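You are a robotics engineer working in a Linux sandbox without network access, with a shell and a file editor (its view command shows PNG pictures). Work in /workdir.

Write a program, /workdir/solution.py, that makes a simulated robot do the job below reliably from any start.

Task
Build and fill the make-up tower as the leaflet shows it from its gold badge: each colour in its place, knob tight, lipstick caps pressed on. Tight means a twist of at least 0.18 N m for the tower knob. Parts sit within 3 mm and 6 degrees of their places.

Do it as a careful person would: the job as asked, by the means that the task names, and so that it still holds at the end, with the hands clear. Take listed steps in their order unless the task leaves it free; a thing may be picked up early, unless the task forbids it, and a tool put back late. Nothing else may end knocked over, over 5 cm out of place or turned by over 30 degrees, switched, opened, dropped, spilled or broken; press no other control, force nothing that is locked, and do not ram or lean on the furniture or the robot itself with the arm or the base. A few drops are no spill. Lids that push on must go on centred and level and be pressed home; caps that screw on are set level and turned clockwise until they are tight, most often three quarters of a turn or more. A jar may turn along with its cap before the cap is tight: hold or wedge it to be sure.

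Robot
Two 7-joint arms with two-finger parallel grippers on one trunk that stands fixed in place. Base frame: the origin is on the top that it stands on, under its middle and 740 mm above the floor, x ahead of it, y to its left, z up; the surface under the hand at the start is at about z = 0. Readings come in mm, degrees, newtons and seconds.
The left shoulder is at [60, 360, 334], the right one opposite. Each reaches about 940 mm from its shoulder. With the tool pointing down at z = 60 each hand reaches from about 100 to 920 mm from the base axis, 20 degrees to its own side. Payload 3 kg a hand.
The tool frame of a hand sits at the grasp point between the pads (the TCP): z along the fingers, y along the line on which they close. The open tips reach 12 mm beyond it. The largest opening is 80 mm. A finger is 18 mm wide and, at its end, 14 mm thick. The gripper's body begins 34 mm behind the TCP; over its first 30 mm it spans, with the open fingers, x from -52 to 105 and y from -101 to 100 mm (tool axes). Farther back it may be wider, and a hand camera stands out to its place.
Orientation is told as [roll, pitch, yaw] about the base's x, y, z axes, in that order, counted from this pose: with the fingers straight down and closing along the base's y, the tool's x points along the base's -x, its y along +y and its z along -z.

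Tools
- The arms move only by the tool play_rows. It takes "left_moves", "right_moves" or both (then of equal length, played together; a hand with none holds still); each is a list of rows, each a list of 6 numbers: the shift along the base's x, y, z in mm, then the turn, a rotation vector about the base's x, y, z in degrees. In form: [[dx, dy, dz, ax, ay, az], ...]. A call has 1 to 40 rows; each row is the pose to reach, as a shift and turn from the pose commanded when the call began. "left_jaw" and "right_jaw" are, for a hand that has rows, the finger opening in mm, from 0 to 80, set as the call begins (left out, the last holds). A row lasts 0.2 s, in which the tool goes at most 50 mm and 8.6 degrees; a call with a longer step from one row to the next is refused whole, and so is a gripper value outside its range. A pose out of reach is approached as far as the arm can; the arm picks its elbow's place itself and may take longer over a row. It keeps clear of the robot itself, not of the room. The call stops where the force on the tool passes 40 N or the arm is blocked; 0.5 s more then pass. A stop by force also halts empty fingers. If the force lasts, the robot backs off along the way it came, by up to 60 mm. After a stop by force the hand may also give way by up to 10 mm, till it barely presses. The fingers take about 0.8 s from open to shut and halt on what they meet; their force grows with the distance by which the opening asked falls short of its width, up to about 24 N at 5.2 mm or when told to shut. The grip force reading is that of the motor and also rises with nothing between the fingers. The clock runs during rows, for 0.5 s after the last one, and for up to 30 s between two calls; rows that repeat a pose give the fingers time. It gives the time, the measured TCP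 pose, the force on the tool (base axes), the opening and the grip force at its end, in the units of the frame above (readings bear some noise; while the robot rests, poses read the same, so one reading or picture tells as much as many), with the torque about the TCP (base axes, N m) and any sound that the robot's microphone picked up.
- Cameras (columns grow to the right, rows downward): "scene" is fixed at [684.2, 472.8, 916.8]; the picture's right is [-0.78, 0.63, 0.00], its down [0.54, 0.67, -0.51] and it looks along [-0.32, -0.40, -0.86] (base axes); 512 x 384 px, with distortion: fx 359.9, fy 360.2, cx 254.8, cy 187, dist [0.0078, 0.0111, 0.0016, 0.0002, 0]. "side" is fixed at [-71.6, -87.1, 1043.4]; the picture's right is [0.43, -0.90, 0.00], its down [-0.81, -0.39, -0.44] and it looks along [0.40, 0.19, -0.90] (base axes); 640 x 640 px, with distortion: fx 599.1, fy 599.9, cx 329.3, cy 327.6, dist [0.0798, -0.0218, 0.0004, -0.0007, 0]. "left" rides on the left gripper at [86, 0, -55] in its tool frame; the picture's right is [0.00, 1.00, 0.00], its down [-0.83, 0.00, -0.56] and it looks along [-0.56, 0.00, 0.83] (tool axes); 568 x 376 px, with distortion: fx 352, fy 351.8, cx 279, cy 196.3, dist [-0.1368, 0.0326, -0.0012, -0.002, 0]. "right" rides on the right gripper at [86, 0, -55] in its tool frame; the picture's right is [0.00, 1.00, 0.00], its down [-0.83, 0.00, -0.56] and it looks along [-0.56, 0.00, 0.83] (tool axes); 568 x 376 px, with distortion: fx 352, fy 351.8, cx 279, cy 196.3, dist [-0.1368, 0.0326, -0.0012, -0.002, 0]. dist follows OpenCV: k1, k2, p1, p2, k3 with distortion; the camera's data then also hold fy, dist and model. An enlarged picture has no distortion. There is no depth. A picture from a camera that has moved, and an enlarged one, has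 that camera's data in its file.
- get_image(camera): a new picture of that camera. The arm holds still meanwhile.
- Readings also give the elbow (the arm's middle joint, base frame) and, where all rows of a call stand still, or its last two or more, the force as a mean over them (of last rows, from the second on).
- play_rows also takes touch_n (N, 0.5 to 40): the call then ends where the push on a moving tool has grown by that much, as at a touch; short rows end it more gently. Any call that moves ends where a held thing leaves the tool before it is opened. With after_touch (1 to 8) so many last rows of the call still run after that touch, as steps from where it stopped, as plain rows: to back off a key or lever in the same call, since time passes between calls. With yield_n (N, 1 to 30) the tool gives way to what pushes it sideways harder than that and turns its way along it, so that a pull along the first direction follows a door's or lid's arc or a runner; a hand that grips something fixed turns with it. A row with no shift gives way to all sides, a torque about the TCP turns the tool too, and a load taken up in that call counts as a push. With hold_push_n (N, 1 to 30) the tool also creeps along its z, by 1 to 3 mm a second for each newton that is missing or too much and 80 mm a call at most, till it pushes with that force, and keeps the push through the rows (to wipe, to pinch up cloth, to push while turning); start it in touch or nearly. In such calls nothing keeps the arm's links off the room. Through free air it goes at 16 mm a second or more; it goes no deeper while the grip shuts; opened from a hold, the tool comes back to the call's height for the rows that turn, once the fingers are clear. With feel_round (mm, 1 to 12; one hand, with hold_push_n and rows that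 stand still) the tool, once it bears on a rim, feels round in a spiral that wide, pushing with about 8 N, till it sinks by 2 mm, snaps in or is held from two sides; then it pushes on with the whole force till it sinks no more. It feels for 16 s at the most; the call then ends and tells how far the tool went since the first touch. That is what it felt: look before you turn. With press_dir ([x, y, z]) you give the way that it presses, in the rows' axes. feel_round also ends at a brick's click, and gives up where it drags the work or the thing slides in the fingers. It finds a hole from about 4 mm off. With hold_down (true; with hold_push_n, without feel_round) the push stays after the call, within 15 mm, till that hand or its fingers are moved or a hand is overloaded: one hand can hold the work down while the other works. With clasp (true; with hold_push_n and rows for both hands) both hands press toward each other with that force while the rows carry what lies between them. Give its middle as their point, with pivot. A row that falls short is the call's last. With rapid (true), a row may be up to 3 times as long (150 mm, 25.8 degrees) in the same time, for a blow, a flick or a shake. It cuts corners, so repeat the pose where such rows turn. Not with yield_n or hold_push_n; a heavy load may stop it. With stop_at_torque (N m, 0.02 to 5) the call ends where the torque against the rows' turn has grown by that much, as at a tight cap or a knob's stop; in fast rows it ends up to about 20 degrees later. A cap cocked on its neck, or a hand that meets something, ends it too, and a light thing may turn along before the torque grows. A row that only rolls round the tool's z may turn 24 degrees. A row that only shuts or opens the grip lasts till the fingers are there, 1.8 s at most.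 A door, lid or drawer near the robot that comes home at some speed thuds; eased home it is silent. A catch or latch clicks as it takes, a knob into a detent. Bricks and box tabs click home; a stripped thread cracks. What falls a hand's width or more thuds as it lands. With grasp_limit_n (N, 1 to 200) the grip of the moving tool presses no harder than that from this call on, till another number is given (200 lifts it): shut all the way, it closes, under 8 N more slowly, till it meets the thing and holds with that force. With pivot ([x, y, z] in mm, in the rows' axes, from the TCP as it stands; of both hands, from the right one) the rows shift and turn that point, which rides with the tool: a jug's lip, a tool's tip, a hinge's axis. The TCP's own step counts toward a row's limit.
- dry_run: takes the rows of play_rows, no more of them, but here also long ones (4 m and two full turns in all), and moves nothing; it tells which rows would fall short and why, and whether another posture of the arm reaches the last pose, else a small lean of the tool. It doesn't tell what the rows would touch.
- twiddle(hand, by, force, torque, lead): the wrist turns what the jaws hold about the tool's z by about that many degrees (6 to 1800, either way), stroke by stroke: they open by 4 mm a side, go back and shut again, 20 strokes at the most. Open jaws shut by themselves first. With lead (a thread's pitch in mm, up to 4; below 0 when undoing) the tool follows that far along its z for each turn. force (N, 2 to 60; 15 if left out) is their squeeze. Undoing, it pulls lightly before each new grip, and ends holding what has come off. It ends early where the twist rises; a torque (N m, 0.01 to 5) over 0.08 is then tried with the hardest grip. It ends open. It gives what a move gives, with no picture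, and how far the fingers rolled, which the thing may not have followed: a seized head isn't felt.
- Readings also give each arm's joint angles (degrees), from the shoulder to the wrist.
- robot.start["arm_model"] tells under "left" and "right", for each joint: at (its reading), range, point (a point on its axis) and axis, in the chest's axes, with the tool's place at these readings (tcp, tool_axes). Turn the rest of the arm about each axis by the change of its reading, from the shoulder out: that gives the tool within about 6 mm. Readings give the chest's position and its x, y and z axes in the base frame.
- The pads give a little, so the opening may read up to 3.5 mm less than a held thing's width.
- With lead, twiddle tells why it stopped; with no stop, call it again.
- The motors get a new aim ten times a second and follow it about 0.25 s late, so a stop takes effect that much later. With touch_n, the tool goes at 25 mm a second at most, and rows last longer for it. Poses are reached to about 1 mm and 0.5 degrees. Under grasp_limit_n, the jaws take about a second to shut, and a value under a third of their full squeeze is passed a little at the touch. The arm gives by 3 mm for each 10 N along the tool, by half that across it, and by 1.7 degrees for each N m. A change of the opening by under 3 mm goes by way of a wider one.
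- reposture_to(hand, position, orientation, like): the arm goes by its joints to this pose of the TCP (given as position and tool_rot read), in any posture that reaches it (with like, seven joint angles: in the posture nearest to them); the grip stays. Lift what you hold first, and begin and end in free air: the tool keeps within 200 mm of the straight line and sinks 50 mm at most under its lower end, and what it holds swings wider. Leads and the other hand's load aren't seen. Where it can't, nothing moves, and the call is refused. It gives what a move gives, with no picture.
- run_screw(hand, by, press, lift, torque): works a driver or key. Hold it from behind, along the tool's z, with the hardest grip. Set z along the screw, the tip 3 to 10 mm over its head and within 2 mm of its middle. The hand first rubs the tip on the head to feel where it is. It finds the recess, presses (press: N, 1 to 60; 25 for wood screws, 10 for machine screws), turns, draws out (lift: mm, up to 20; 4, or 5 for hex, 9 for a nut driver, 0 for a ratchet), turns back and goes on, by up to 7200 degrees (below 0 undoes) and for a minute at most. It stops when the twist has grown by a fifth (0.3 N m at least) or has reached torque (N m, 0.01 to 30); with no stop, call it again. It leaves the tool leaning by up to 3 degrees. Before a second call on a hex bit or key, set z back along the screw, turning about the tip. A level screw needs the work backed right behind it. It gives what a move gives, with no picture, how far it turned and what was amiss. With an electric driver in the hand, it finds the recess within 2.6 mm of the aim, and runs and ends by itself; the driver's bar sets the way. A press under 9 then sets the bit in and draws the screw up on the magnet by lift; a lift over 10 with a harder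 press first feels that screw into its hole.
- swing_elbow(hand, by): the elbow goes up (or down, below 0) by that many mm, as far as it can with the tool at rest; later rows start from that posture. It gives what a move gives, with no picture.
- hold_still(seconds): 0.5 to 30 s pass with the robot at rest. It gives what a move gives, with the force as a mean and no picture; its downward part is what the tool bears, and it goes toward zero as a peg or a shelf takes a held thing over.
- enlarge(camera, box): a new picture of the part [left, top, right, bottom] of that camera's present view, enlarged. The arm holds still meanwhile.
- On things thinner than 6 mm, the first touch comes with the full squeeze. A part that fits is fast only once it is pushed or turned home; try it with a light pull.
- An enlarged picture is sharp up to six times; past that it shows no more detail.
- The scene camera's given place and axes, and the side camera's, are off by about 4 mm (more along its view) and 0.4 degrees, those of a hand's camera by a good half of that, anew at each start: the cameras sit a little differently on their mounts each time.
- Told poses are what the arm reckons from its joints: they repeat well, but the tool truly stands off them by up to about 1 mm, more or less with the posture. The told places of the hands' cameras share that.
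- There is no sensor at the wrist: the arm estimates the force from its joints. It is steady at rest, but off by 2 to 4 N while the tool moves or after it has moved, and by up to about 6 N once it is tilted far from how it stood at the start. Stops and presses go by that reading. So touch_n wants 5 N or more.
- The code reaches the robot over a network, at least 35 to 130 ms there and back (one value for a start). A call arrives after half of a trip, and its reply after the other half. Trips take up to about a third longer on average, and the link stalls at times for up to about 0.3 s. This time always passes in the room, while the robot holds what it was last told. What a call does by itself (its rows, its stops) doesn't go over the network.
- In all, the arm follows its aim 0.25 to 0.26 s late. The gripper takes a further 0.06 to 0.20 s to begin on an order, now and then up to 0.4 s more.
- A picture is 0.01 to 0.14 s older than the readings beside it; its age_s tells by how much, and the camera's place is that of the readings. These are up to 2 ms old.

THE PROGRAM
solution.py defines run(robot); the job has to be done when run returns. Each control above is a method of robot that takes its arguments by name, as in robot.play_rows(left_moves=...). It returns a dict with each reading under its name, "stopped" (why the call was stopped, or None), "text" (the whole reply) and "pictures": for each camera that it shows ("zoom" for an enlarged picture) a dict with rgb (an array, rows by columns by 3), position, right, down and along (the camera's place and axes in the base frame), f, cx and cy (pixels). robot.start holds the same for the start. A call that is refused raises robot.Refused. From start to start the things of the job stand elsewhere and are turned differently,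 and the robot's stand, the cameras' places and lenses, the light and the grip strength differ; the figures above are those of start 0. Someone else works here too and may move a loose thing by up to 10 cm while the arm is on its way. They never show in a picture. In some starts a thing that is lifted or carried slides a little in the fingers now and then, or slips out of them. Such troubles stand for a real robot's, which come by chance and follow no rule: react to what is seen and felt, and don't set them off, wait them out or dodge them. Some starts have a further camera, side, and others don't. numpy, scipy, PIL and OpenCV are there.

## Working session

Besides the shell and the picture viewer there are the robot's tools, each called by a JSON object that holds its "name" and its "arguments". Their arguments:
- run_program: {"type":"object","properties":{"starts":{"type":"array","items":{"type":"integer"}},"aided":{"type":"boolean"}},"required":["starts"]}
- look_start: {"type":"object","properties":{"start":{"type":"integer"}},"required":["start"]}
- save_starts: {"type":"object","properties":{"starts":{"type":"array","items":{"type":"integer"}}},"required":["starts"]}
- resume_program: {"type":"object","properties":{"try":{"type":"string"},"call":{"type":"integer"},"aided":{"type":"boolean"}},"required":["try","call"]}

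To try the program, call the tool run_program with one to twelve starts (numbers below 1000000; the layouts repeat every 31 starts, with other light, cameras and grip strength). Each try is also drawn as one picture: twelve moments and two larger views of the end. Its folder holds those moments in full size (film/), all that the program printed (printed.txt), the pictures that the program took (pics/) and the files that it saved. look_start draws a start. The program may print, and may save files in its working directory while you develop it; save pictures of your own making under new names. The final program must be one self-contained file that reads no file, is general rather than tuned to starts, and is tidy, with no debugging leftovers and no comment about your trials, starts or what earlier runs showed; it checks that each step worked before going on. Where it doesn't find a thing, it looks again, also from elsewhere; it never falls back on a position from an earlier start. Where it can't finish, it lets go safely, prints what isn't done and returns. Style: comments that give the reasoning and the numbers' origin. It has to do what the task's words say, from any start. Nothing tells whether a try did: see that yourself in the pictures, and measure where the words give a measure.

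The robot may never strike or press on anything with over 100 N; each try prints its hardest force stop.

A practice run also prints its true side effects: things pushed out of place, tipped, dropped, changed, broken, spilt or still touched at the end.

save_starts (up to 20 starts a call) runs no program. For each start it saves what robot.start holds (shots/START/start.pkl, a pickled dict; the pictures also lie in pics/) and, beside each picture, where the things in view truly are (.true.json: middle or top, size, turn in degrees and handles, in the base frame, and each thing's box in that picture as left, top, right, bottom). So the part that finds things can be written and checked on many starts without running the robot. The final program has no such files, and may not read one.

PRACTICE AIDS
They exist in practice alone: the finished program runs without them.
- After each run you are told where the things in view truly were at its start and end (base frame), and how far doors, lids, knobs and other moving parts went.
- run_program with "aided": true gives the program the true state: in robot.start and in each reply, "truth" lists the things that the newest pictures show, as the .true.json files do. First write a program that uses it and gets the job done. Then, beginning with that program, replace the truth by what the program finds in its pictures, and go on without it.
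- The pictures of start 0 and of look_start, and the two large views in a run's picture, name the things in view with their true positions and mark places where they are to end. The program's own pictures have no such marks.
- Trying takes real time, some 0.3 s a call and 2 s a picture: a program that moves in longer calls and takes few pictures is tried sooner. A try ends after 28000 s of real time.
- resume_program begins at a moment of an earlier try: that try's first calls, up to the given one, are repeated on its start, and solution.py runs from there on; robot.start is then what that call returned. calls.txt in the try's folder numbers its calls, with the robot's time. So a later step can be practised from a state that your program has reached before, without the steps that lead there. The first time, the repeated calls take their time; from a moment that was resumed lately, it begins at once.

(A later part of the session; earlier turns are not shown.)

```bash
cd /workdir; cat src/g_job.py
```

```text
# ---------------------------------------------------------------- building the tower

# The leaflet's steps in their order. Angles count anticlockwise from the badge, as seen from above.
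Seat = namedtuple("Seat", "kind anchor offset")
THREAD = 4.0  # so far over the tray the knob rests on its stud before it is turned
STEPS = [*[Seat("fin", "base", turn(z=angle) @ shift(FIN_MIDDLE, 0, FLOOR)) for angle in (0, 90, 180, 270)],
         *[Seat(colour, "base", turn(z=angle) @ shift(RING, 0, FLOOR))
           for colour, angle in zip(POTS, (45, 225, 135, 315))],
         Seat("tray", "base", shift(z=DECK)), Seat("knob", "tray", shift(z=6 + THREAD)),
         *[Seat(colour, "tray", turn(z=angle) @ shift(SOCKET, 0, 6))
           for colour, angle in zip(LIPSTICKS, (90, 180, 270, 0))],
         *[Seat("cap", "tray", turn(z=angle) @ shift(SOCKET, 0, 6 + 34)) for angle in (90, 180, 270, 0)]]


def grip(height, lean, x=0.0, yaw=0.0):
    """The tool pose that has the middle of the pads at this height of a thing."""
    return tool_pose((x, 0, height), yaw, lean) @ shift(z=-PAD)


LEANS = (0, 15, -15, 30, -30, 45, -45, 60)
# The grips on a thing, its width between the pads, the number of turns that leave it the same, how far
# over its seat it first meets the tower, and by how much the camera may misjudge its place in the fingers.
Handling = namedtuple("Handling", "grips width turns entry doubt")
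HANDLING = {
    "fin": Handling([grip(40, lean) for lean in LEANS], 3, 2, 54, 1.8),
    # Held by a socket and sticking out sideways, the tray leaves half of the camera's view free.
    "tray": Handling([grip(16 + 0.1 * abs(lean), lean, SOCKET, yaw) for lean in LEANS for yaw in (90, 270)],
                     27.8, 4, 20, 0.8),
    "knob": Handling([grip(27, lean) for lean in LEANS], 26, 24, 10, 1.5),
    "cap": Handling([grip(23, lean) for lean in LEANS], 20.6, 24, 30, 2.4),
    **{colour: Handling([grip(29, lean) for lean in (*LEANS, 22, -22)], 39.2, 24, 5, 2.6) for colour in POTS},
    **{colour: Handling([grip(29, lean) for lean in LEANS], 20, 24, 16, 2.6) for colour in LIPSTICKS},
}
# One way to be at a thing: `place` is the turn of the thing that the grip counts from, `way` the way out.
Visit = namedtuple("Visit", "cost hand grip way opening place")
UP = np.array([0.0, 0.0, 1.0])
TOUCH = 7.0  # N; the force reading wanders by up to 4 N while the arm moves
HOME = 2.0  # a part that stops within this of its seat is in it; the lowest rim is 5 high
TIGHT = 0.18  # N m


class Job(Scene):

    # ------------------------------------------------------------ choosing grips

    def visits(self, hand, thing, pose, grips, picking):
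        """For each grip, the best way to be at the thing, which has this pose, or None."""
        handling = HANDLING[thing.kind]
        places = np.array([turn(z=360 * k / handling.turns) for k in range(handling.turns)])
        tools = (pose @ places)[None] @ np.array(grips)[:, None]
        best = [None] * len(grips)
        for margin, slanted in ((14, False), (14, True), (8, False), (8, True)) if picking else ((4, False),):
            wanted = [k for k, visit in enumerate(best) if visit is None or visit.cost > 3]
            flat = tools[wanted].reshape(-1, 4, 4)
            ways = -flat[:, :3, 2] if slanted else np.tile(UP, (len(flat), 1))
            # From straight above, a steeply leaning hand would have the thing behind its own fingers.
            sensible = (ways[:, 2] > 0.45) & (ways[:, 2] < 0.99 if slanted else flat[:, 2, 0] < 0.6 + (not picking))
            if not sensible.any():
                continue
            costs = np.full(len(flat), np.inf)
            costs[sensible] = self.costs(hand, flat[sensible], ways[sensible], handling.width + margin, thing)
            costs += 0.3 * slanted + picking * (14 - margin) / 6
            costs += Rotation.from_matrix(flat[:, :3, :3] @ DOWN[:3, :3]).magnitude() / 9
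            for row, k in enumerate(wanted):
                n = row * len(places) + costs.reshape(-1, len(places))[row].argmin()
                if costs[n] < (best[k].cost if best[k] else np.inf):
                    best[k] = Visit(costs[n], hand, grips[k], ways[n], handling.width + margin, places[n % len(places)])
        return best

    def visit_with_load(self, hand, pose):
        return self.visits(hand, hand.load, pose, [inverse(hand.held)], False)[0]

    def fetch(self, kind, seat):
        """Picks up a thing of this kind; if it can be, with a grip that also serves at the seat."""
        if not (things := [thing for thing in self.all(kind) if thing.root() is not self.base]):
            self.look_for(kind)
            return self.fetch(kind, seat)
        options = []
        for hand in self.hands:
            grips = HANDLING[kind].grips
            ends = self.visits(hand, things[0], seat, grips, False)
            for thing in things:
                for start, end in zip(self.visits(hand, thing, thing.pose, grips, True), ends):
                    if start and (end or kind != "fin"):  # a fin can't be stood on the table on the way
                        cost = start.cost + min(end.cost if end else np.inf, 12) + slant(start.grip @ DOWN) / 15
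                        options.append((cost, thing, start, end))
        if not options:
            raise Trouble("no grip was found")
        _, thing, start, end = min(options, key=lambda option: option[0])
        note("plan", kind, start.hand.name, thing.pose, slant(start.grip @ DOWN), start.cost, end and end.cost, start.opening, start.way)
        if end:
            tool = seat @ end.place @ end.grip
            self.way_to(end.hand, shift(z=HOVER) @ tool, [tool])
        self.pick(thing, start)
        return start.hand

    # ------------------------------------------------------------ taking, holding and letting go

    def pick(self, thing, visit):
        hand, width = visit.hand, HANDLING[thing.kind].width

        def tool(height=0.0):
            return shift(*height * visit.way) @ thing.pose @ visit.place @ visit.grip

        # A fin shows little edge-on, so the first look at it is from beside.
        self.go(hand, tool(HOVER) @ shift(y=35 * (thing.kind == "fin")), [tool(HOVER / 2), tool()])
        pictures = [hand.look()]
        self.confirm(thing, pictures, 12)
        hand.line(tool(52), jaw=visit.opening)
        pictures.append(hand.look())
        self.confirm(thing, pictures, 2)
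        touched = hand.line(tool(), step=5, touch_n=TOUCH + 1)
        if not touched:
            hand.jaws(0)
        note("grasp", touched, hand.width, difference(tool(), hand.pose), hand.force)
        # The pads give, so that the opening reads up to 3.5 less than the width.
        if touched or not max(EMPTY, width - 3.5) < hand.width < width + 1.5:
            hand.jaws(visit.opening)
            hand.line(tool(HOVER), step=15)
            raise Lost(thing)
        # The pads have put it in their middle.
        held = inverse(hand.aim) @ thing.pose @ visit.place
        held[1, 3] -= (held @ visit.grip)[1, 3]
        hand.load, hand.held, thing.on = thing, held, None
        hand.line(shift(*HOVER * visit.way) @ hand.aim, step=20)

    def see_load(self, hand):
        """A picture, which also tells whether the load has slid down or swung round in the fingers."""
        picture, load, others = hand.look(), hand.load, self.others()
        bare, pads = picture.without(len(load.shape)), hand.pose @ shift(z=PAD)
        loose = 3 if load.kind == "tray" else 0.4  # all but the tray lie flat or lengthwise against the pads
        swung = [changed(load.pose, pads, (0, 0, 0, 0, angle, 0)) for angle in range(-36, 37, 4)]
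        seen = []
        for pose in (load.pose, search([bare], load.shape, swung, np.outer(np.arange(-18, 6), UP), others, 1.5)):
            pose = fit([bare], load.shape, pose, others, (1, 0.3, 1.5, loose, 2.5, loose), pads, (2, 1.2, 0.7))[0]
            seen.append((match([bare], load.shape, pose, others) or 0, pose))
        score, pose = seen[int(seen[1][0] > seen[0][0] + 0.08)]
        change = difference(load.pose, pose)
        moved = max(np.linalg.norm(change[:3]), np.linalg.norm(change[3:]) / 1.5) > HANDLING[load.kind].doubt
        note("SLID" if moved and score > 0.2 else "in hand", difference(hand.held, inverse(hand.pose) @ pose), seen[0][0], seen[1][0], hand.width)
        if moved and score > 0.2:
            hand.held, load.pose = inverse(hand.pose) @ pose, pose
            picture.riders = bare.riders + load.solids()
        return picture

    def release(self, hand, opening):
        thing, hand.load = hand.load, None
        hand.jaws(opening)
        hand.line(shift(z=HOVER) @ hand.aim, step=15)
        return thing

    def set_aside(self, hand):
        """Stands the load on a free place that both hands reach, to take it anew."""
        spots = np.array([(x, y, 10) for x in range(250, 560, 20) for y in range(-400, 401, 20)], float)
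        room = clearance(spots[:, None], np.zeros(1), self.others(), 130)
        for spot in spots[np.argsort(np.hypot(spots[:, 0] - 400, spots[:, 1]) / 8 - room)[:12]]:
            if visit := self.visit_with_load(hand, shift(*spot[:2])):
                pose = shift(*spot[:2]) @ visit.place
                self.go(hand, shift(z=50) @ pose @ visit.grip, [pose @ visit.grip])
                self.see_load(hand)
                hand.line(shift(z=-3) @ pose @ inverse(hand.held), step=3, touch_n=TOUCH)
                self.release(hand, visit.opening + 8).pose = pose
                return
        raise Trouble("there is no place to put it down")

    # ------------------------------------------------------------ fitting

    def insert(self, hand, anchor, offset, visit):
        """Lowers the load into its seat, and tells whether it got there."""
        kind, entry = hand.load.kind, HANDLING[hand.load.kind].entry

        def tool(height, out=0.0):
            return anchor.pose @ offset @ shift(out, 0, height) @ visit.place @ inverse(hand.held)

        def height():
            return hand.pose[2, 3] - tool(0)[2, 3]

        # A fin has 1 mm to spare at each end. It passes the post's top a little outward, and then leans
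        # on the post to pass the rim, which it meets 13.5 over its seat.
        out = 2.5 * (kind == "fin" and anchor is self.base)
        stages = [(entry + 3, out), (19, out), (16, -1), (8, -0.7)] if out else []
        self.go(hand, tool(entry + 50), [tool(0)])
        pictures = [self.see_load(hand)]
        self.confirm(anchor, pictures, 12)
        hand.line(tool(entry + 22, out))
        pictures.append(self.see_load(hand))
        self.confirm(anchor, pictures, 2)
        rows = [tool(*stage) for stage in stages or [(entry + 3, 0)]] + [tool(-2.5)]
        touched = hand.line(*rows, step=3, touch_n=TOUCH)
        note("down", bool(touched), difference(tool(0), hand.pose), hand.force, hand.heard)
        self.see_load(hand)
        for _ in range(3):
            before = height()
            if before < HOME:
                break
            felt = hand.play([hand.aim] * 5, hold_push_n=9, feel_round=3, press_dir=list(-UP))
            note("FELT", felt, difference(tool(0), hand.pose), hand.force, hand.heard)
            self.see_load(hand)
            if before - height() < 1.5:
                # No deeper but held on all sides, it is home, and has slid less than the camera could tell.
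                if "two sides" in (felt or "") and height() < 3.8:
                    return True
                break
        if kind == "cap" and height() < HOME:
            hand.play([hand.aim] * 6, hold_push_n=14, press_dir=list(-UP))  # it snaps on at about 5 N
            note("pressed", difference(tool(0), hand.pose), hand.force, hand.heard)
        if abs(height()) < HOME:
            return True
        hand.line(shift(z=entry + 25 - height()) @ hand.aim, step=8)
        return False

    def sits(self, thing, hand):
        """Whether a thing that was just let go shows in its seat, from here or else from round the tower."""
        for picture in itertools.chain([hand.look()], itertools.islice(self.views_round(thing.pose, 260), 2)):
            if thing.kind != "tray":
                self.confirm(thing.on, [picture], 4)
            pose, score = self.locate(thing, [picture], 2)
            if score > 0.6 * SOUGHT[thing.kind].least and apart(pose, thing.pose) < 3:
                thing.pose = pose
                return True
        return False

    def install(self, seat):
        anchor, = self.all(seat.anchor)
        hand = next((hand for hand in self.hands if hand.load), None) or self.fetch(seat.kind, anchor.pose @ seat.offset)
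        for _ in range(3):
            visit = self.visit_with_load(hand, anchor.pose @ seat.offset)
            if visit and self.insert(hand, anchor, seat.offset, visit):
                thing = self.release(hand, visit.opening)
                thing.pose, thing.on = anchor.pose @ seat.offset, anchor
                if not self.sits(thing, hand):
                    note("UNSEEN")
                return True
        note("ASIDE")
        self.set_aside(hand)
        return False

    # ------------------------------------------------------------ tightening the knob

    def stroke(self, knob):
        """The hand, and the yaws from and to which it can turn the knob clockwise in one grip."""
        yaws, best = np.arange(360, -361, -15), (0, None, 0, 0)
        tools = np.array([shift(*knob.pose[:3, 3]) @ grip(26, 0, 0, yaw) for yaw in yaws])
        for hand in self.hands:
            free = self.costs(hand, tools, np.tile(UP, (len(tools), 1)), 38, knob) < 6
            rolls = hand.arm.solve(tools, hand.arm.seeds(tools))[0][:, 6]
            first = 0
            for k, yaw in enumerate(yaws):
                if not free[k] or not free[k - 1] or abs(rolls[k] - rolls[k - 1]) > 90:
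                    first = k
                elif yaws[first] - yaw > best[0]:
                    best = yaws[first] - yaw, hand, yaws[first], yaw
        if best[0] < 75:
            raise Trouble("no hand can turn the knob")
        return best[1:]

    def tighten(self, knob):
        """Turns the knob stroke by stroke till it bears twice the twist that is asked for, or the pads slip."""
        hand, first, last = self.stroke(knob)
        note("stroke", hand.name, first, last)

        def tool(yaw):  # the hand follows the thread's pitch of about 1 mm
            return shift(*knob.pose[:3, 3] + UP * (yaw - first) / 360) @ grip(26, 0, 0, yaw)

        def roll(start, end, step):
            return [tool(yaw) for yaw in np.linspace(start, end, int(abs(end - start) / step) + 2)]

        self.go(hand, shift(z=60) @ tool(first), roll(first, last, 8))
        pictures = [hand.look()]
        self.confirm(knob.on, pictures, 12)
        hand.line(shift(z=30) @ tool(first), jaw=38)
        self.confirm(knob.on, pictures + [hand.look()], 2)
        missed = hand.line(tool(first), step=5, touch_n=TOUCH + 1)
        twist, end = 0.0, last + 30  # the last 30 degrees are kept for the final twist
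        for _ in range(0, 12 * 360, first - end):  # it takes about six turns
            if not missed:
                hand.jaws(0)
            if missed or not 22.5 < hand.width < 27.5:
                self.release(hand, 38)
                raise Lost(knob)
            stopped = hand.play(roll(first, end, 15), stop_at_torque=0.22)
            yaw = end + (heading(hand.aim @ DOWN) - end + 20) % 360 - 20
            note("turned", first - yaw, stopped, hand.force, hand.torque, hand.heard)
            if stopped:
                stopped = hand.play(roll(yaw, yaw - 30, 2), stop_at_torque=2.2 * TIGHT)
                yaw += (heading(hand.aim @ DOWN) - yaw + 180) % 360 - 180
                twist = hand.torque[2]
                hand.jaws(38)
                # The torque reading has an offset, which shows once the fingers are open.
                twist = 2.2 * TIGHT if stopped and "torque" in stopped else twist - hand.torque[2]
                note("twist", twist, stopped, yaw, hand.heard)
                if twist > 1.5 * TIGHT:
                    break
            hand.jaws(38)
            hand.play(roll(yaw, first, 22))
        hand.line(shift(z=45) @ hand.aim, step=15)
        picture = hand.look()
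        self.confirm(knob.on, [picture], 4)
        knob.pose = knob.on.pose @ shift(z=6)
        seen = fit([picture], knob.shape, shift(z=THREAD / 2) @ knob.pose, self.others(knob), (0.1, 0.1, 3, 0, 0, 0))[0]
        note("knob height", difference(knob.pose, seen))
        if twist <= 1.5 * TIGHT:
            raise Trouble("the knob doesn't get tight")
        return True

    # ------------------------------------------------------------ the whole job

    def persist(self, step, *arguments):
        """Repeats a step till it has worked. A refused way costs no motion, so it counts for little."""
        patience, lost, reason = 7.0, None, "it doesn't go in"
        while patience > 0:
            try:
                if lost:
                    lost, thing = None, lost
                    self.find_again(thing)
                if step(*arguments):
                    return
                patience -= 1
            except Trouble as trouble:
                note("TROUBLE", repr(trouble))
                patience -= 0.2 if isinstance(trouble, OutOfReach) else 1
                lost, reason = getattr(trouble, "thing", None), str(trouble)
        raise Trouble(reason)

    def build(self, steps):
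        """Works through the steps, and takes each off the list when it is done."""
        if not self.base:
            self.survey()
        while steps:
            self.persist(self.install, steps[0])
            if steps[0].kind == "knob":
                self.persist(self.tighten, *self.all("knob"))
            steps.pop(0)
            note("DONE", len(STEPS) - len(steps))

    def withdraw(self):
        for hand in self.hands:
            if hand.load:
                self.set_aside(hand)
            self.park(hand)


def run(robot):
    job, steps = Job(robot), list(STEPS)
    try:
        job.build(steps)
    except Trouble as trouble:
        print(f"Stopped: {trouble}. Not done:", ", ".join(NAMES.get(seat.kind, seat.kind) for seat in steps))
    else:
        print("The tower is built and filled.")
    job.withdraw()
```

```bash
cd /workdir; cat src/c_vision.py
```

```text
# ---------------------------------------------------------------- pictures

# Red, green and blue of faces that look up, in parts of the table's grey, as measured in pictures.
PAINTS = {"table": (0.85, 0.85, 0.85), "white": (1.6, 1.53, 1.43), "shine": (0.6, 0.6, 0.6), "pad": (0.25, 0.25, 0.25),
          "gold": (1.2, 0.93, 0.42), "fin": (1.6, 1.0, 0.94), "wood": (1.3, 0.9, 0.6), "dark wood": (0.8, 0.55, 0.4),
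          "black": (0.5, 0.5, 0.5), "yellow": (1.87, 1.57, 0.6), "green": (1.13, 1.43, 1.08),
          "blue": (0.92, 1.13, 1.47), "purple": (0.8, 0.46, 0.8), "pink": (1.5, 0.9, 1.04),
          "orange": (1.55, 0.87, 0.52), "red": (1.3, 0.45, 0.46), None: (np.nan,) * 3}


def tint(colours):
    """Hue and strength of colours, whatever their brightness, as complex numbers."""
    red, green, blue = np.moveaxis(np.log(np.asarray(colours) + 0.03), -1, 0)
    return (red - blue) / 2 ** 0.5 + 1j * (red + blue - 2 * green) / 6 ** 0.5


def likeness(colours, paint):
    """From 0 to 1, how much the colours look like the paint. Shine and blur weaken a hue but keep it."""
    seen = tint(colours)
    if paint in ("white", "black"):
        return np.clip((0.25 - np.abs(seen)) / 0.1, 0, 1)
    wanted = tint(PAINTS[paint])
    seen = seen * np.conj(wanted) / abs(wanted)
    strong = np.clip(2.5 * seen.real / abs(wanted) - 0.5, 0, 1)
    return strong * np.exp(-(seen.imag / (0.03 + 0.2 * np.abs(seen))) ** 2)


def table_grey(rgb):
    """The middle one of the colours without much hue, which is the table's."""
    sample = rgb[::4, ::4].reshape(-1, 3) + 1.0
    plain = np.abs(tint(sample)) < 0.22
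    return np.median(sample[plain] if plain.any() else sample, 0)


def camera_pose(data):
    pose = shift(*data["position"])
    pose[:3, :3] = Rotation.from_matrix(np.column_stack([data["right"], data["down"], data["along"]])).as_matrix()
    return pose


class Picture:
    """One picture of a hand camera, in parts of the table's grey. `riders` are the fingers and their load."""

    def __init__(self, data, grey, camera, riders):
        self.camera, self.riders = camera, riders
        self.focal = np.array([data["f"], data.get("fy", data["f"])])
        self.centre = np.array([data["cx"], data["cy"]])
        self.lens = np.array(data.get("dist", np.zeros(5)), float)
        self.size = np.array(data["rgb"].shape[1::-1])
        self.colours = cv2.GaussianBlur((data["rgb"] / grey).astype(np.float32), (0, 0), 0.7)

    def without(self, count):
        """The same picture, with the last so many riders no longer taken to hide anything."""
        bare = copy(self)
        bare.riders = self.riders[:-count]
        return bare

    def pixels(self, points, camera=None):
        camera = self.camera if camera is None else camera
        local = (points - camera[:3, 3]) @ camera[:3, :3]
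        x, y = np.moveaxis(np.clip(local[..., :2] / np.maximum(local[..., 2:], 1), -1.5, 1.5), -1, 0)
        k1, k2, p1, p2, k3 = self.lens
        square = x * x + y * y
        radial = 1 + square * (k1 + square * (k2 + square * k3))
        bent = np.stack([x * radial + 2 * p1 * x * y + p2 * (square + 2 * x * x),
                         y * radial + 2 * p2 * x * y + p1 * (square + 2 * y * y)], -1)
        return bent * self.focal + self.centre

    def inside(self, pixels, margin=3):
        return ((pixels > margin) & (pixels < self.size - 1 - margin)).all(-1)

    def at(self, pixels, image=None):
        """The colours, or another image's values, at a table of pixels."""
        return cv2.remap(self.colours if image is None else image, pixels.astype(np.float32), None,
                         cv2.INTER_LINEAR, borderMode=cv2.BORDER_REPLICATE)

    def cover(self, solids):
        """An image that is one where the fingers or these solids are."""
        image = np.zeros(self.size[::-1], np.float32)
        for solid in [*self.riders, *solids]:
            rim = np.exp(2j * np.pi * np.arange(12) / 12) if solid.round else np.array([1 + 1j, 1 - 1j, 1j - 1, -1 - 1j])
            corners = np.c_[np.tile(np.c_[rim.real, rim.imag], (2, 1)), np.repeat([-1, 1], len(rim))] * solid.half
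            corners = carried(solid.pose, corners)
            if ((corners - self.camera[:3, 3]) @ self.camera[:3, 2] > 20).all():
                cv2.fillConvexPoly(image, cv2.convexHull(self.pixels(corners).astype(np.int32)), 1)
        return cv2.dilate(image, np.ones((5, 5)))

    def shows(self, points, others=()):
        """Which of the points are in the picture and not hidden."""
        eye = self.camera[:3, 3]
        hidden = cast(eye, unit(points - eye), [*self.riders, *others])[2] < np.linalg.norm(points - eye, axis=1)
        return self.inside(self.pixels(points)) & ~hidden


# ---------------------------------------------------------------- matching shapes to pictures

def edges(solid, eye, spacing):
    """Rows of point, direction and the way to the rounded corner, along the solid's edges."""
    def line(start, end):
        count = max(3, round(np.linalg.norm(end - start) / spacing))
        points = start + np.outer((np.arange(count) + 0.5) / count, end - start)
        return np.c_[points, np.tile(unit(end - start), (count, 1)), np.zeros((count, 3))]

    rows, (radius, _, half) = [], solid.half
    if solid.round:
        eye = carried(inverse(solid.pose), eye)
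        for wall, z in itertools.product([radius, solid.bore][:1 + bool(solid.bore)], (-half, half)):
            angles = np.linspace(0, 2 * np.pi, round(2 * np.pi * wall / spacing), endpoint=False)
            out = np.c_[np.cos(angles), np.sin(angles), 0 * angles]
            sunk = -0.29 * solid.fillet * (z > 0) * (out + [0, 0, 1])  # a quarter round's middle
            rows.append(np.c_[wall * out + [0, 0, z], np.cross([0, 0, 1], out), sunk])
        for side in (-1, 1) if np.hypot(*eye[:2]) > radius else ():
            angle = np.arctan2(eye[1], eye[0]) + side * np.arccos(radius / np.hypot(*eye[:2]))
            limb = radius * np.array([np.cos(angle), np.sin(angle), 0])
            rows.append(line(limb - [0, 0, half], limb + [0, 0, half - solid.fillet]))
    else:
        for corner, axis in itertools.product(itertools.product((-1, 1), repeat=3), range(3)):
            if corner[axis] < 0:
                start = solid.half * corner
                rows.append(line(start, start * (1 - 2 * np.eye(3)[axis])))
    rows = np.vstack(rows).reshape(-1, 3, 3) @ solid.pose[:3, :3].T
    rows[:, 0] += solid.pose[:3, 3]
    return rows


class Outline:
    """The edges of a shape that a picture should show, and the step in colour across each.

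    Looking for that very step keeps a match off shadows and off the other side of a thin wall.
    """

    def __init__(self, picture, shape, pose, others, camera=None):
        camera = picture.camera if camera is None else camera
        eye, solids = camera[:3, 3], placed(pose, shape)
        depth = np.linalg.norm(pose[:3, 3] - eye)
        spacing = max(1 + max(solid.half.max() for solid in shape) / 35, 2.5 * depth / picture.focal[0])
        rows = [edges(solid, eye, spacing) for solid in solids]
        owner = np.repeat(np.arange(len(rows)), [len(r) for r in rows])
        points, directions, sunk = np.moveaxis(np.vstack(rows), 1, 0)
        across = unit(np.cross(points - eye, directions))
        solids += [*others, *picture.riders]
        paints = np.array([PAINTS[solid.paint] for solid in solids] + [PAINTS["table"]])
        sides, own = [], []
        for side in (-0.2, 0.2):
            which, normals, far = cast(eye, unit(points + side * across - eye), solids)
            # Upright faces get about half the light, and what lies behind an edge is in its shade.
            shade = (0.55 + 0.45 * normals[:, 2].clip(0)) * np.where((which == owner) | (which < 0), 1, 0.87)
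            sides.append(paints[which] * shade[:, None])
            own.append(which == owner)
        step = np.nan_to_num(sides[1] - sides[0])
        pixels = picture.pixels(points + sunk, camera)
        along = unit(picture.pixels(points + sunk + 0.1 * directions, camera) - pixels)
        normals = along[:, ::-1] * [-1, 1]
        scale = ((picture.pixels(points + sunk + across, camera) - pixels) * normals).sum(1)
        size = np.linalg.norm(step, axis=1)
        keep = (own[0] | own[1]) & (size > 0.2) & picture.inside(pixels)
        self.picture, self.count = picture, keep.sum()
        self.points = carried(inverse(pose), (points + sunk)[keep])
        self.normals = (normals * np.sign(scale)[:, None])[keep]
        self.scale = np.abs(scale[keep])  # pixels to a mm
        # Shadows change the brightness but not the hue, so a step in hue is trusted where there is one.
        hue = step - step.mean(1, keepdims=True)
        sought = hue + (step - hue) * np.clip(1.5 - np.linalg.norm(hue, axis=1, keepdims=True) / 0.14, 0.05, 1)
        self.step = sought[keep] / (sought * step)[keep].sum(1, keepdims=True)
        self.weights = np.minimum(size[keep], 0.8)
        self.inward = np.where(own[1], 1.0, -1.0)[keep]
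        self.paints = np.array([solid.paint for solid in shape], object)[owner[keep]]

    def found(self, spots, half):
        """The steps across the edges (the last axis but one of `spots`), in parts of those expected."""
        found = ((self.picture.at(spots + half) - self.picture.at(spots - half)) * self.step).sum(-1)
        return np.where(self.paints == "shine", np.abs(found), found)  # shine may be light or dark

    def agreement(self, poses, width):
        """For each pose, the weighted sum of the steps that are found within `width` mm."""
        pixels = self.picture.pixels(self.points @ poses[:, :3, :3].transpose(0, 2, 1) + poses[:, None, :3, 3])
        half = self.normals * np.maximum(width * self.scale, 1.3)[:, None]
        return np.clip(self.found(pixels, half) / 0.5, -1, 1) @ self.weights

    def painted(self, pose, paint):
        """The likeness to the paint just inside the edges that should have it."""
        pixels = self.picture.pixels(carried(pose, self.points))
        pixels += self.normals * (self.inward * np.maximum(self.scale, 2))[:, None]
        return likeness(self.picture.at(pixels[None])[0], paint)[self.paints == paint]

    def measure(self, pixels, reach):
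        """How far from these pixels the steps lie within `reach` mm, and how sure each is."""
        span = np.maximum(reach * self.scale, 1.5)[:, None]
        offsets = np.linspace(-1, 1, 21) * span
        found = self.found(pixels + offsets.T[..., None] * self.normals, self.normals * np.maximum(span / 8, 0.8)).T
        best = (found * np.exp(-0.5 * (offsets / span) ** 2)).argmax(1)
        rows = np.arange(len(best))
        for _ in range(3):  # the nearer steps were favoured; this climbs to the chosen one's peak
            best = np.clip(best, 1, 19)
            best += np.sign(found[rows, best + 1] - found[rows, best - 1]).astype(int) * (
                np.maximum(found[rows, best + 1], found[rows, best - 1]) > found[rows, best])
        inner = np.clip(best, 1, 19)
        before, peak, after = (found[rows, inner + k] for k in (-1, 0, 1))
        fine = np.clip(0.5 * (before - after) / np.minimum(before - 2 * peak + after, -1e-6), -1, 1)
        sure = np.clip(peak / 0.2, 0, 1) ** 2 * (best == inner) * self.weights
        return offsets[rows, inner] + fine * span[:, 0] / 10, sure


def outlines(pictures, shape, pose, others):
    middle = carried(pose, [0, 0, 15])
    near = [solid for solid in others if distance(middle, solid) < 250]
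    found = [Outline(picture, shape, pose, near) for picture in pictures
             if picture.inside(picture.pixels(middle), -picture.size[0] / 4)]
    return [outline for outline in found if outline.count >= 12]


def changed(pose, frame, change):
    """The pose after a shift and turn in the frame's axes, about the frame's origin."""
    return frame @ shift(*change[:3]) @ turn(*change[3:]) @ inverse(frame) @ pose


ON_TABLE = (20, 20, 0, 0, 0, 20)  # how far a standing thing may be off: x, y, z and the turns about them


def fit(pictures, shape, pose, others=(), spread=ON_TABLE, frame=None, reaches=(3, 1.5, 0.7), camera_spread=(0,) * 6):
    """Moves a shape, and the camera on its mount if that has a spread, till the edges match.

    The spreads are the errors to be expected, in the axes of `frame` and of the camera.
    """
    frame = shift(*pose[:3, 3]) if frame is None else frame
    spread = np.r_[spread, camera_spread].astype(float)
    free, change = np.flatnonzero(spread), np.zeros(12)
    near = [solid for solid in others if distance(pose[:3, 3], solid) < 250]

    def state(change):
        return changed(pose, frame, change[:6]), shift(*change[6:9]) @ turn(*change[9:])

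    for reach in reaches:
        trials = [state(change + 0.05 * np.eye(12)[k]) for k in free]
        now, mount = state(change)
        slopes, offsets, weights = [], [], []
        for picture in pictures:
            outline = Outline(picture, shape, now, near, picture.camera @ mount)
            if outline.count < 12:
                continue
            pixels = picture.pixels(carried(now, outline.points), picture.camera @ mount)
            offset, sure = outline.measure(pixels, reach)
            moves = [picture.pixels(carried(p, outline.points), picture.camera @ m) - pixels for p, m in trials]
            # A pixel's noise and the shape's own error make one unit; neighbours err alike, so that
            # a picture counts as some twenty measurements.
            error = np.hypot(0.4, (0.15 + reach / 6) * outline.scale)
            slopes.append((np.stack(moves, 1) * outline.normals[:, None]).sum(-1) / 0.05 / error[:, None])
            offsets.append(offset / error)
            weights.append(sure * 20 / max(outline.weights.sum(), 20))
        if not slopes:
            break
        slopes, offsets, weights = np.vstack(slopes), np.concatenate(offsets), np.concatenate(weights)
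        step, prior = np.zeros(len(free)), spread[free] ** -2.0
        for tolerance in (9, 4, 2, 1.5, 1.5):
            weighted = slopes.T * weights / (1 + ((offsets - slopes @ step) / tolerance) ** 2)
            step = np.linalg.solve(weighted @ slopes + np.diag(prior), weighted @ offsets - prior * change[free])
        change[free] += step
    return state(change)


def match(pictures, shape, pose, others=(), paint=None):
    """From 0 to 1, how well the two best pictures show the shape there; None if none can tell."""
    scores = []
    for outline in outlines(pictures, shape, pose, others):
        score = outline.agreement(pose[None], 0.6)[0] / (outline.weights.sum() + 2)
        if paint:
            colour = outline.painted(pose, paint)
            score *= min(1, 1.6 * colour.mean()) if len(colour) > 5 else 0.5
        scores.append(score)
    return np.mean(sorted(scores)[-2:]) if scores else None


def disc(radius, step):
    line = np.arange(-(radius // step), radius // step + 1) * step
    return np.array([(x, y, 0) for x in line for y in line if np.hypot(x, y) <= radius])


def search(pictures, shape, poses, shifts, others, step):
    """Of the poses, each tried with all the shifts, which lie a step apart, the one that fits best."""
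    best, best_score = poses[0], -np.inf
    for pose in poses:
        trials = np.tile(pose, (len(shifts), 1, 1))
        trials[:, :3, 3] += carried(turn(z=heading(pose)), shifts)
        seen = outlines(pictures, shape, pose, others)
        if seen:
            scores = sum(o.agreement(trials, 0.7 * step) for o in seen) / sum(o.weights.sum() + 5 for o in seen)
            if scores.max() > best_score:
                best, best_score = trials[scores.argmax()], scores.max()
    return best


def settle(pictures, shape, poses, radius, others, step=1.5, spread=ON_TABLE):
    """A search and a fit. Long edges outweigh short ones till they are matched, so it is done twice."""
    for _ in range(1 if all(solid.round for solid in shape) else 2):
        pose = search(pictures, shape, poses, disc(radius, step), others, step)
        poses = [fit(pictures, shape, pose, others, spread, reaches=(1.4 * step, 1.2, 0.7))[0]]
    return poses[0]


CELL = 4.0  # of the table's map, which reaches as far as the arms do
MAP = np.stack(np.meshgrid(np.arange(-180, 900, CELL), np.arange(-900, 900, CELL), indexing="ij"), -1)


class Overview:
    """Pictures laid over each other on a map of the table, to tell where to look for a thing."""

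    def __init__(self, pictures):
        self.pictures, self.lookups = pictures, {}
        # The table is grey; the floor and the furniture round it are wood.
        plain = self.blend(lambda colours: np.abs(tint(colours)) < 0.2, 0)
        cells = cv2.findNonZero((blurred(np.nan_to_num(plain), 15) > 0.8).astype(np.uint8))
        self.table = np.zeros(MAP.shape[:2], np.uint8)
        if cells is not None:
            cv2.fillConvexPoly(self.table, cv2.convexHull(cells), 1)
        floor = blurred(np.nan_to_num(1 - plain), 45) > 0.58 * blurred(np.isfinite(plain), 45) + 0.01
        self.table &= 1 - cv2.dilate(floor.astype(np.uint8), np.ones((5, 5)))

    def blend(self, level, height, others=()):
        """The mean over the pictures of an image made from their colours, for each cell at that height."""
        if height not in self.lookups:
            points = np.dstack([MAP, np.full(MAP.shape[:2], height)])
            self.lookups[height] = [picture.pixels(points).astype(np.float32) for picture in self.pictures]
        total, views = np.zeros((2, *MAP.shape[:2]))
        for picture, pixels in zip(self.pictures, self.lookups[height]):
            shown = picture.inside(pixels) & (picture.at(pixels, picture.cover(others)) < 0.5)
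            total += shown * picture.at(pixels, level(picture.colours).astype(np.float32))
            views += shown
        return total / np.where(views > 0, views, np.nan)

    def spots(self, paint, height, radius, count, others):
        """The free places on the table where a patch of that paint and size stands out most."""
        def level(colours):
            bright = np.log(colours.min(-1) + 0.03)
            if paint == "black":  # a black lid may shine like the table, but its rim is always dark
                return 8 * np.clip(cv2.GaussianBlur(bright, (0, 0), 3) - bright - 0.04, 0, 0.2) * likeness(colours, paint)
            return bright if paint == "white" else likeness(colours, paint)

        levels = np.nan_to_num(self.blend(level, height, others)) * self.table
        line = np.arange(-int(radius / CELL) - 2, int(radius / CELL) + 3) * CELL / (1.2 * radius)
        dome = np.clip(1 - line ** 2 - line[:, None] ** 2, 0, 1)
        inner, outer = cv2.filter2D(levels, -1, dome / dome.sum()), blurred(levels, 5)
        # It has to stand out on seven sides of eight: a neighbour may be alike, but a line isn't a patch.
        sides = [np.roll(outer, np.round(turn(z=45 * k)[:2, 0] * (1.3 * radius + 12) / CELL).astype(int), (0, 1))
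                 for k in range(8)]
        patch = inner - np.sort(sides, 0)[-2]
        peaks = np.argwhere((inner == cv2.dilate(inner, np.ones((len(line) // 2 | 1,) * 2))) & (patch > 0.015))
        peaks = sorted(map(tuple, peaks), key=lambda cell: -patch[cell])[:80]
        points = np.array([[*MAP[cell], 10] for cell in peaks]).reshape(-1, 1, 3)
        return points[clearance(points, np.zeros(1), others) > 5, 0, :2][:count] if peaks else []

    def leaflet(self):
        """The leaflet's pose, from its foot: a straight step to white, 420 long and no longer."""
        level = self.blend(lambda colours: np.log(colours.min(-1) + 0.03), 0)
        steps = np.nan_to_num(np.clip(np.roll(level, -1, 0) - np.roll(level, 1, 0), -0.3, 0.3))
        along = np.arange(-300, 301, CELL)
        best, pose = 0, None
        for yaw in range(-30, 31):
            kernel = np.zeros((91, len(along)), np.float32)
            cells = carried(turn(z=yaw), np.c_[0 * along, along, 0 * along])[:, :2] / CELL
            rows, columns = np.round(cells + np.array(kernel.shape) // 2).astype(int).T
            kernel[rows, columns] = np.where(np.abs(along) < 210, 1, -1)
            scores = cv2.filter2D(steps, -1, kernel, borderType=cv2.BORDER_CONSTANT) * (MAP[..., 0] > 300)
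            if scores.max() > best:
                best, pose = scores.max(), shift(*MAP.reshape(-1, 2)[scores.argmax()]) @ turn(z=yaw)
        return pose if best > 10 else None

    def find(self, shape, paint, poses, others, tries=4, enough=1.0):
        """Scores and poses of the likeliest places of a shape that rests in one of these poses."""
        coloured = [solid for solid in placed(poses[0], shape) if solid.paint == paint]
        middle = np.mean([solid.pose[:3, 3] for solid in coloured], 0)
        radius = max((np.abs(solid.pose[:2, 3] - middle[:2]) + np.abs(solid.pose[:2, :3]) @ solid.half).max()
                     for solid in coloured)
        found = []
        for spot in self.spots(paint, 10 * round(middle[2] / 10), radius, tries, others):
            trials = [shift(*spot) @ pose for pose in poses]
            pictures = nearest(self.pictures, trials[0], 3)
            pose = settle(pictures, shape, trials[::2], 28 + radius / 4, others, 2.2 + radius / 60)
            if len(poses) > 1 and (match(pictures, shape, pose, others) or 0) > 0.1:
                pose = settle(pictures, shape, [shift(*pose[:2, 3]) @ rest for rest in poses], 5, others, 2.2)
            if clearance(carried(pose, [[*middle[:2], 10]]), np.zeros(1), others) > min(radius, 19) - 8:
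                found.append((match(pictures, shape, pose, others, paint) or 0, pose))
                if found[-1][0] > enough:
                    break
        return sorted(found, key=lambda item: -item[0])


def blurred(level, width):
    return cv2.GaussianBlur(level.astype(np.float32), (0, 0), width / CELL)


def nearest(pictures, pose, count):
    """The pictures that have this place nearest to their middle and not behind the fingers."""
    middle = carried(pose, [[0, 0, 15]])
    showing = [picture for picture in pictures if picture.shows(middle)[0]]
    return sorted(showing, key=lambda picture: np.linalg.norm(picture.pixels(middle) - picture.centre))[:count]
```

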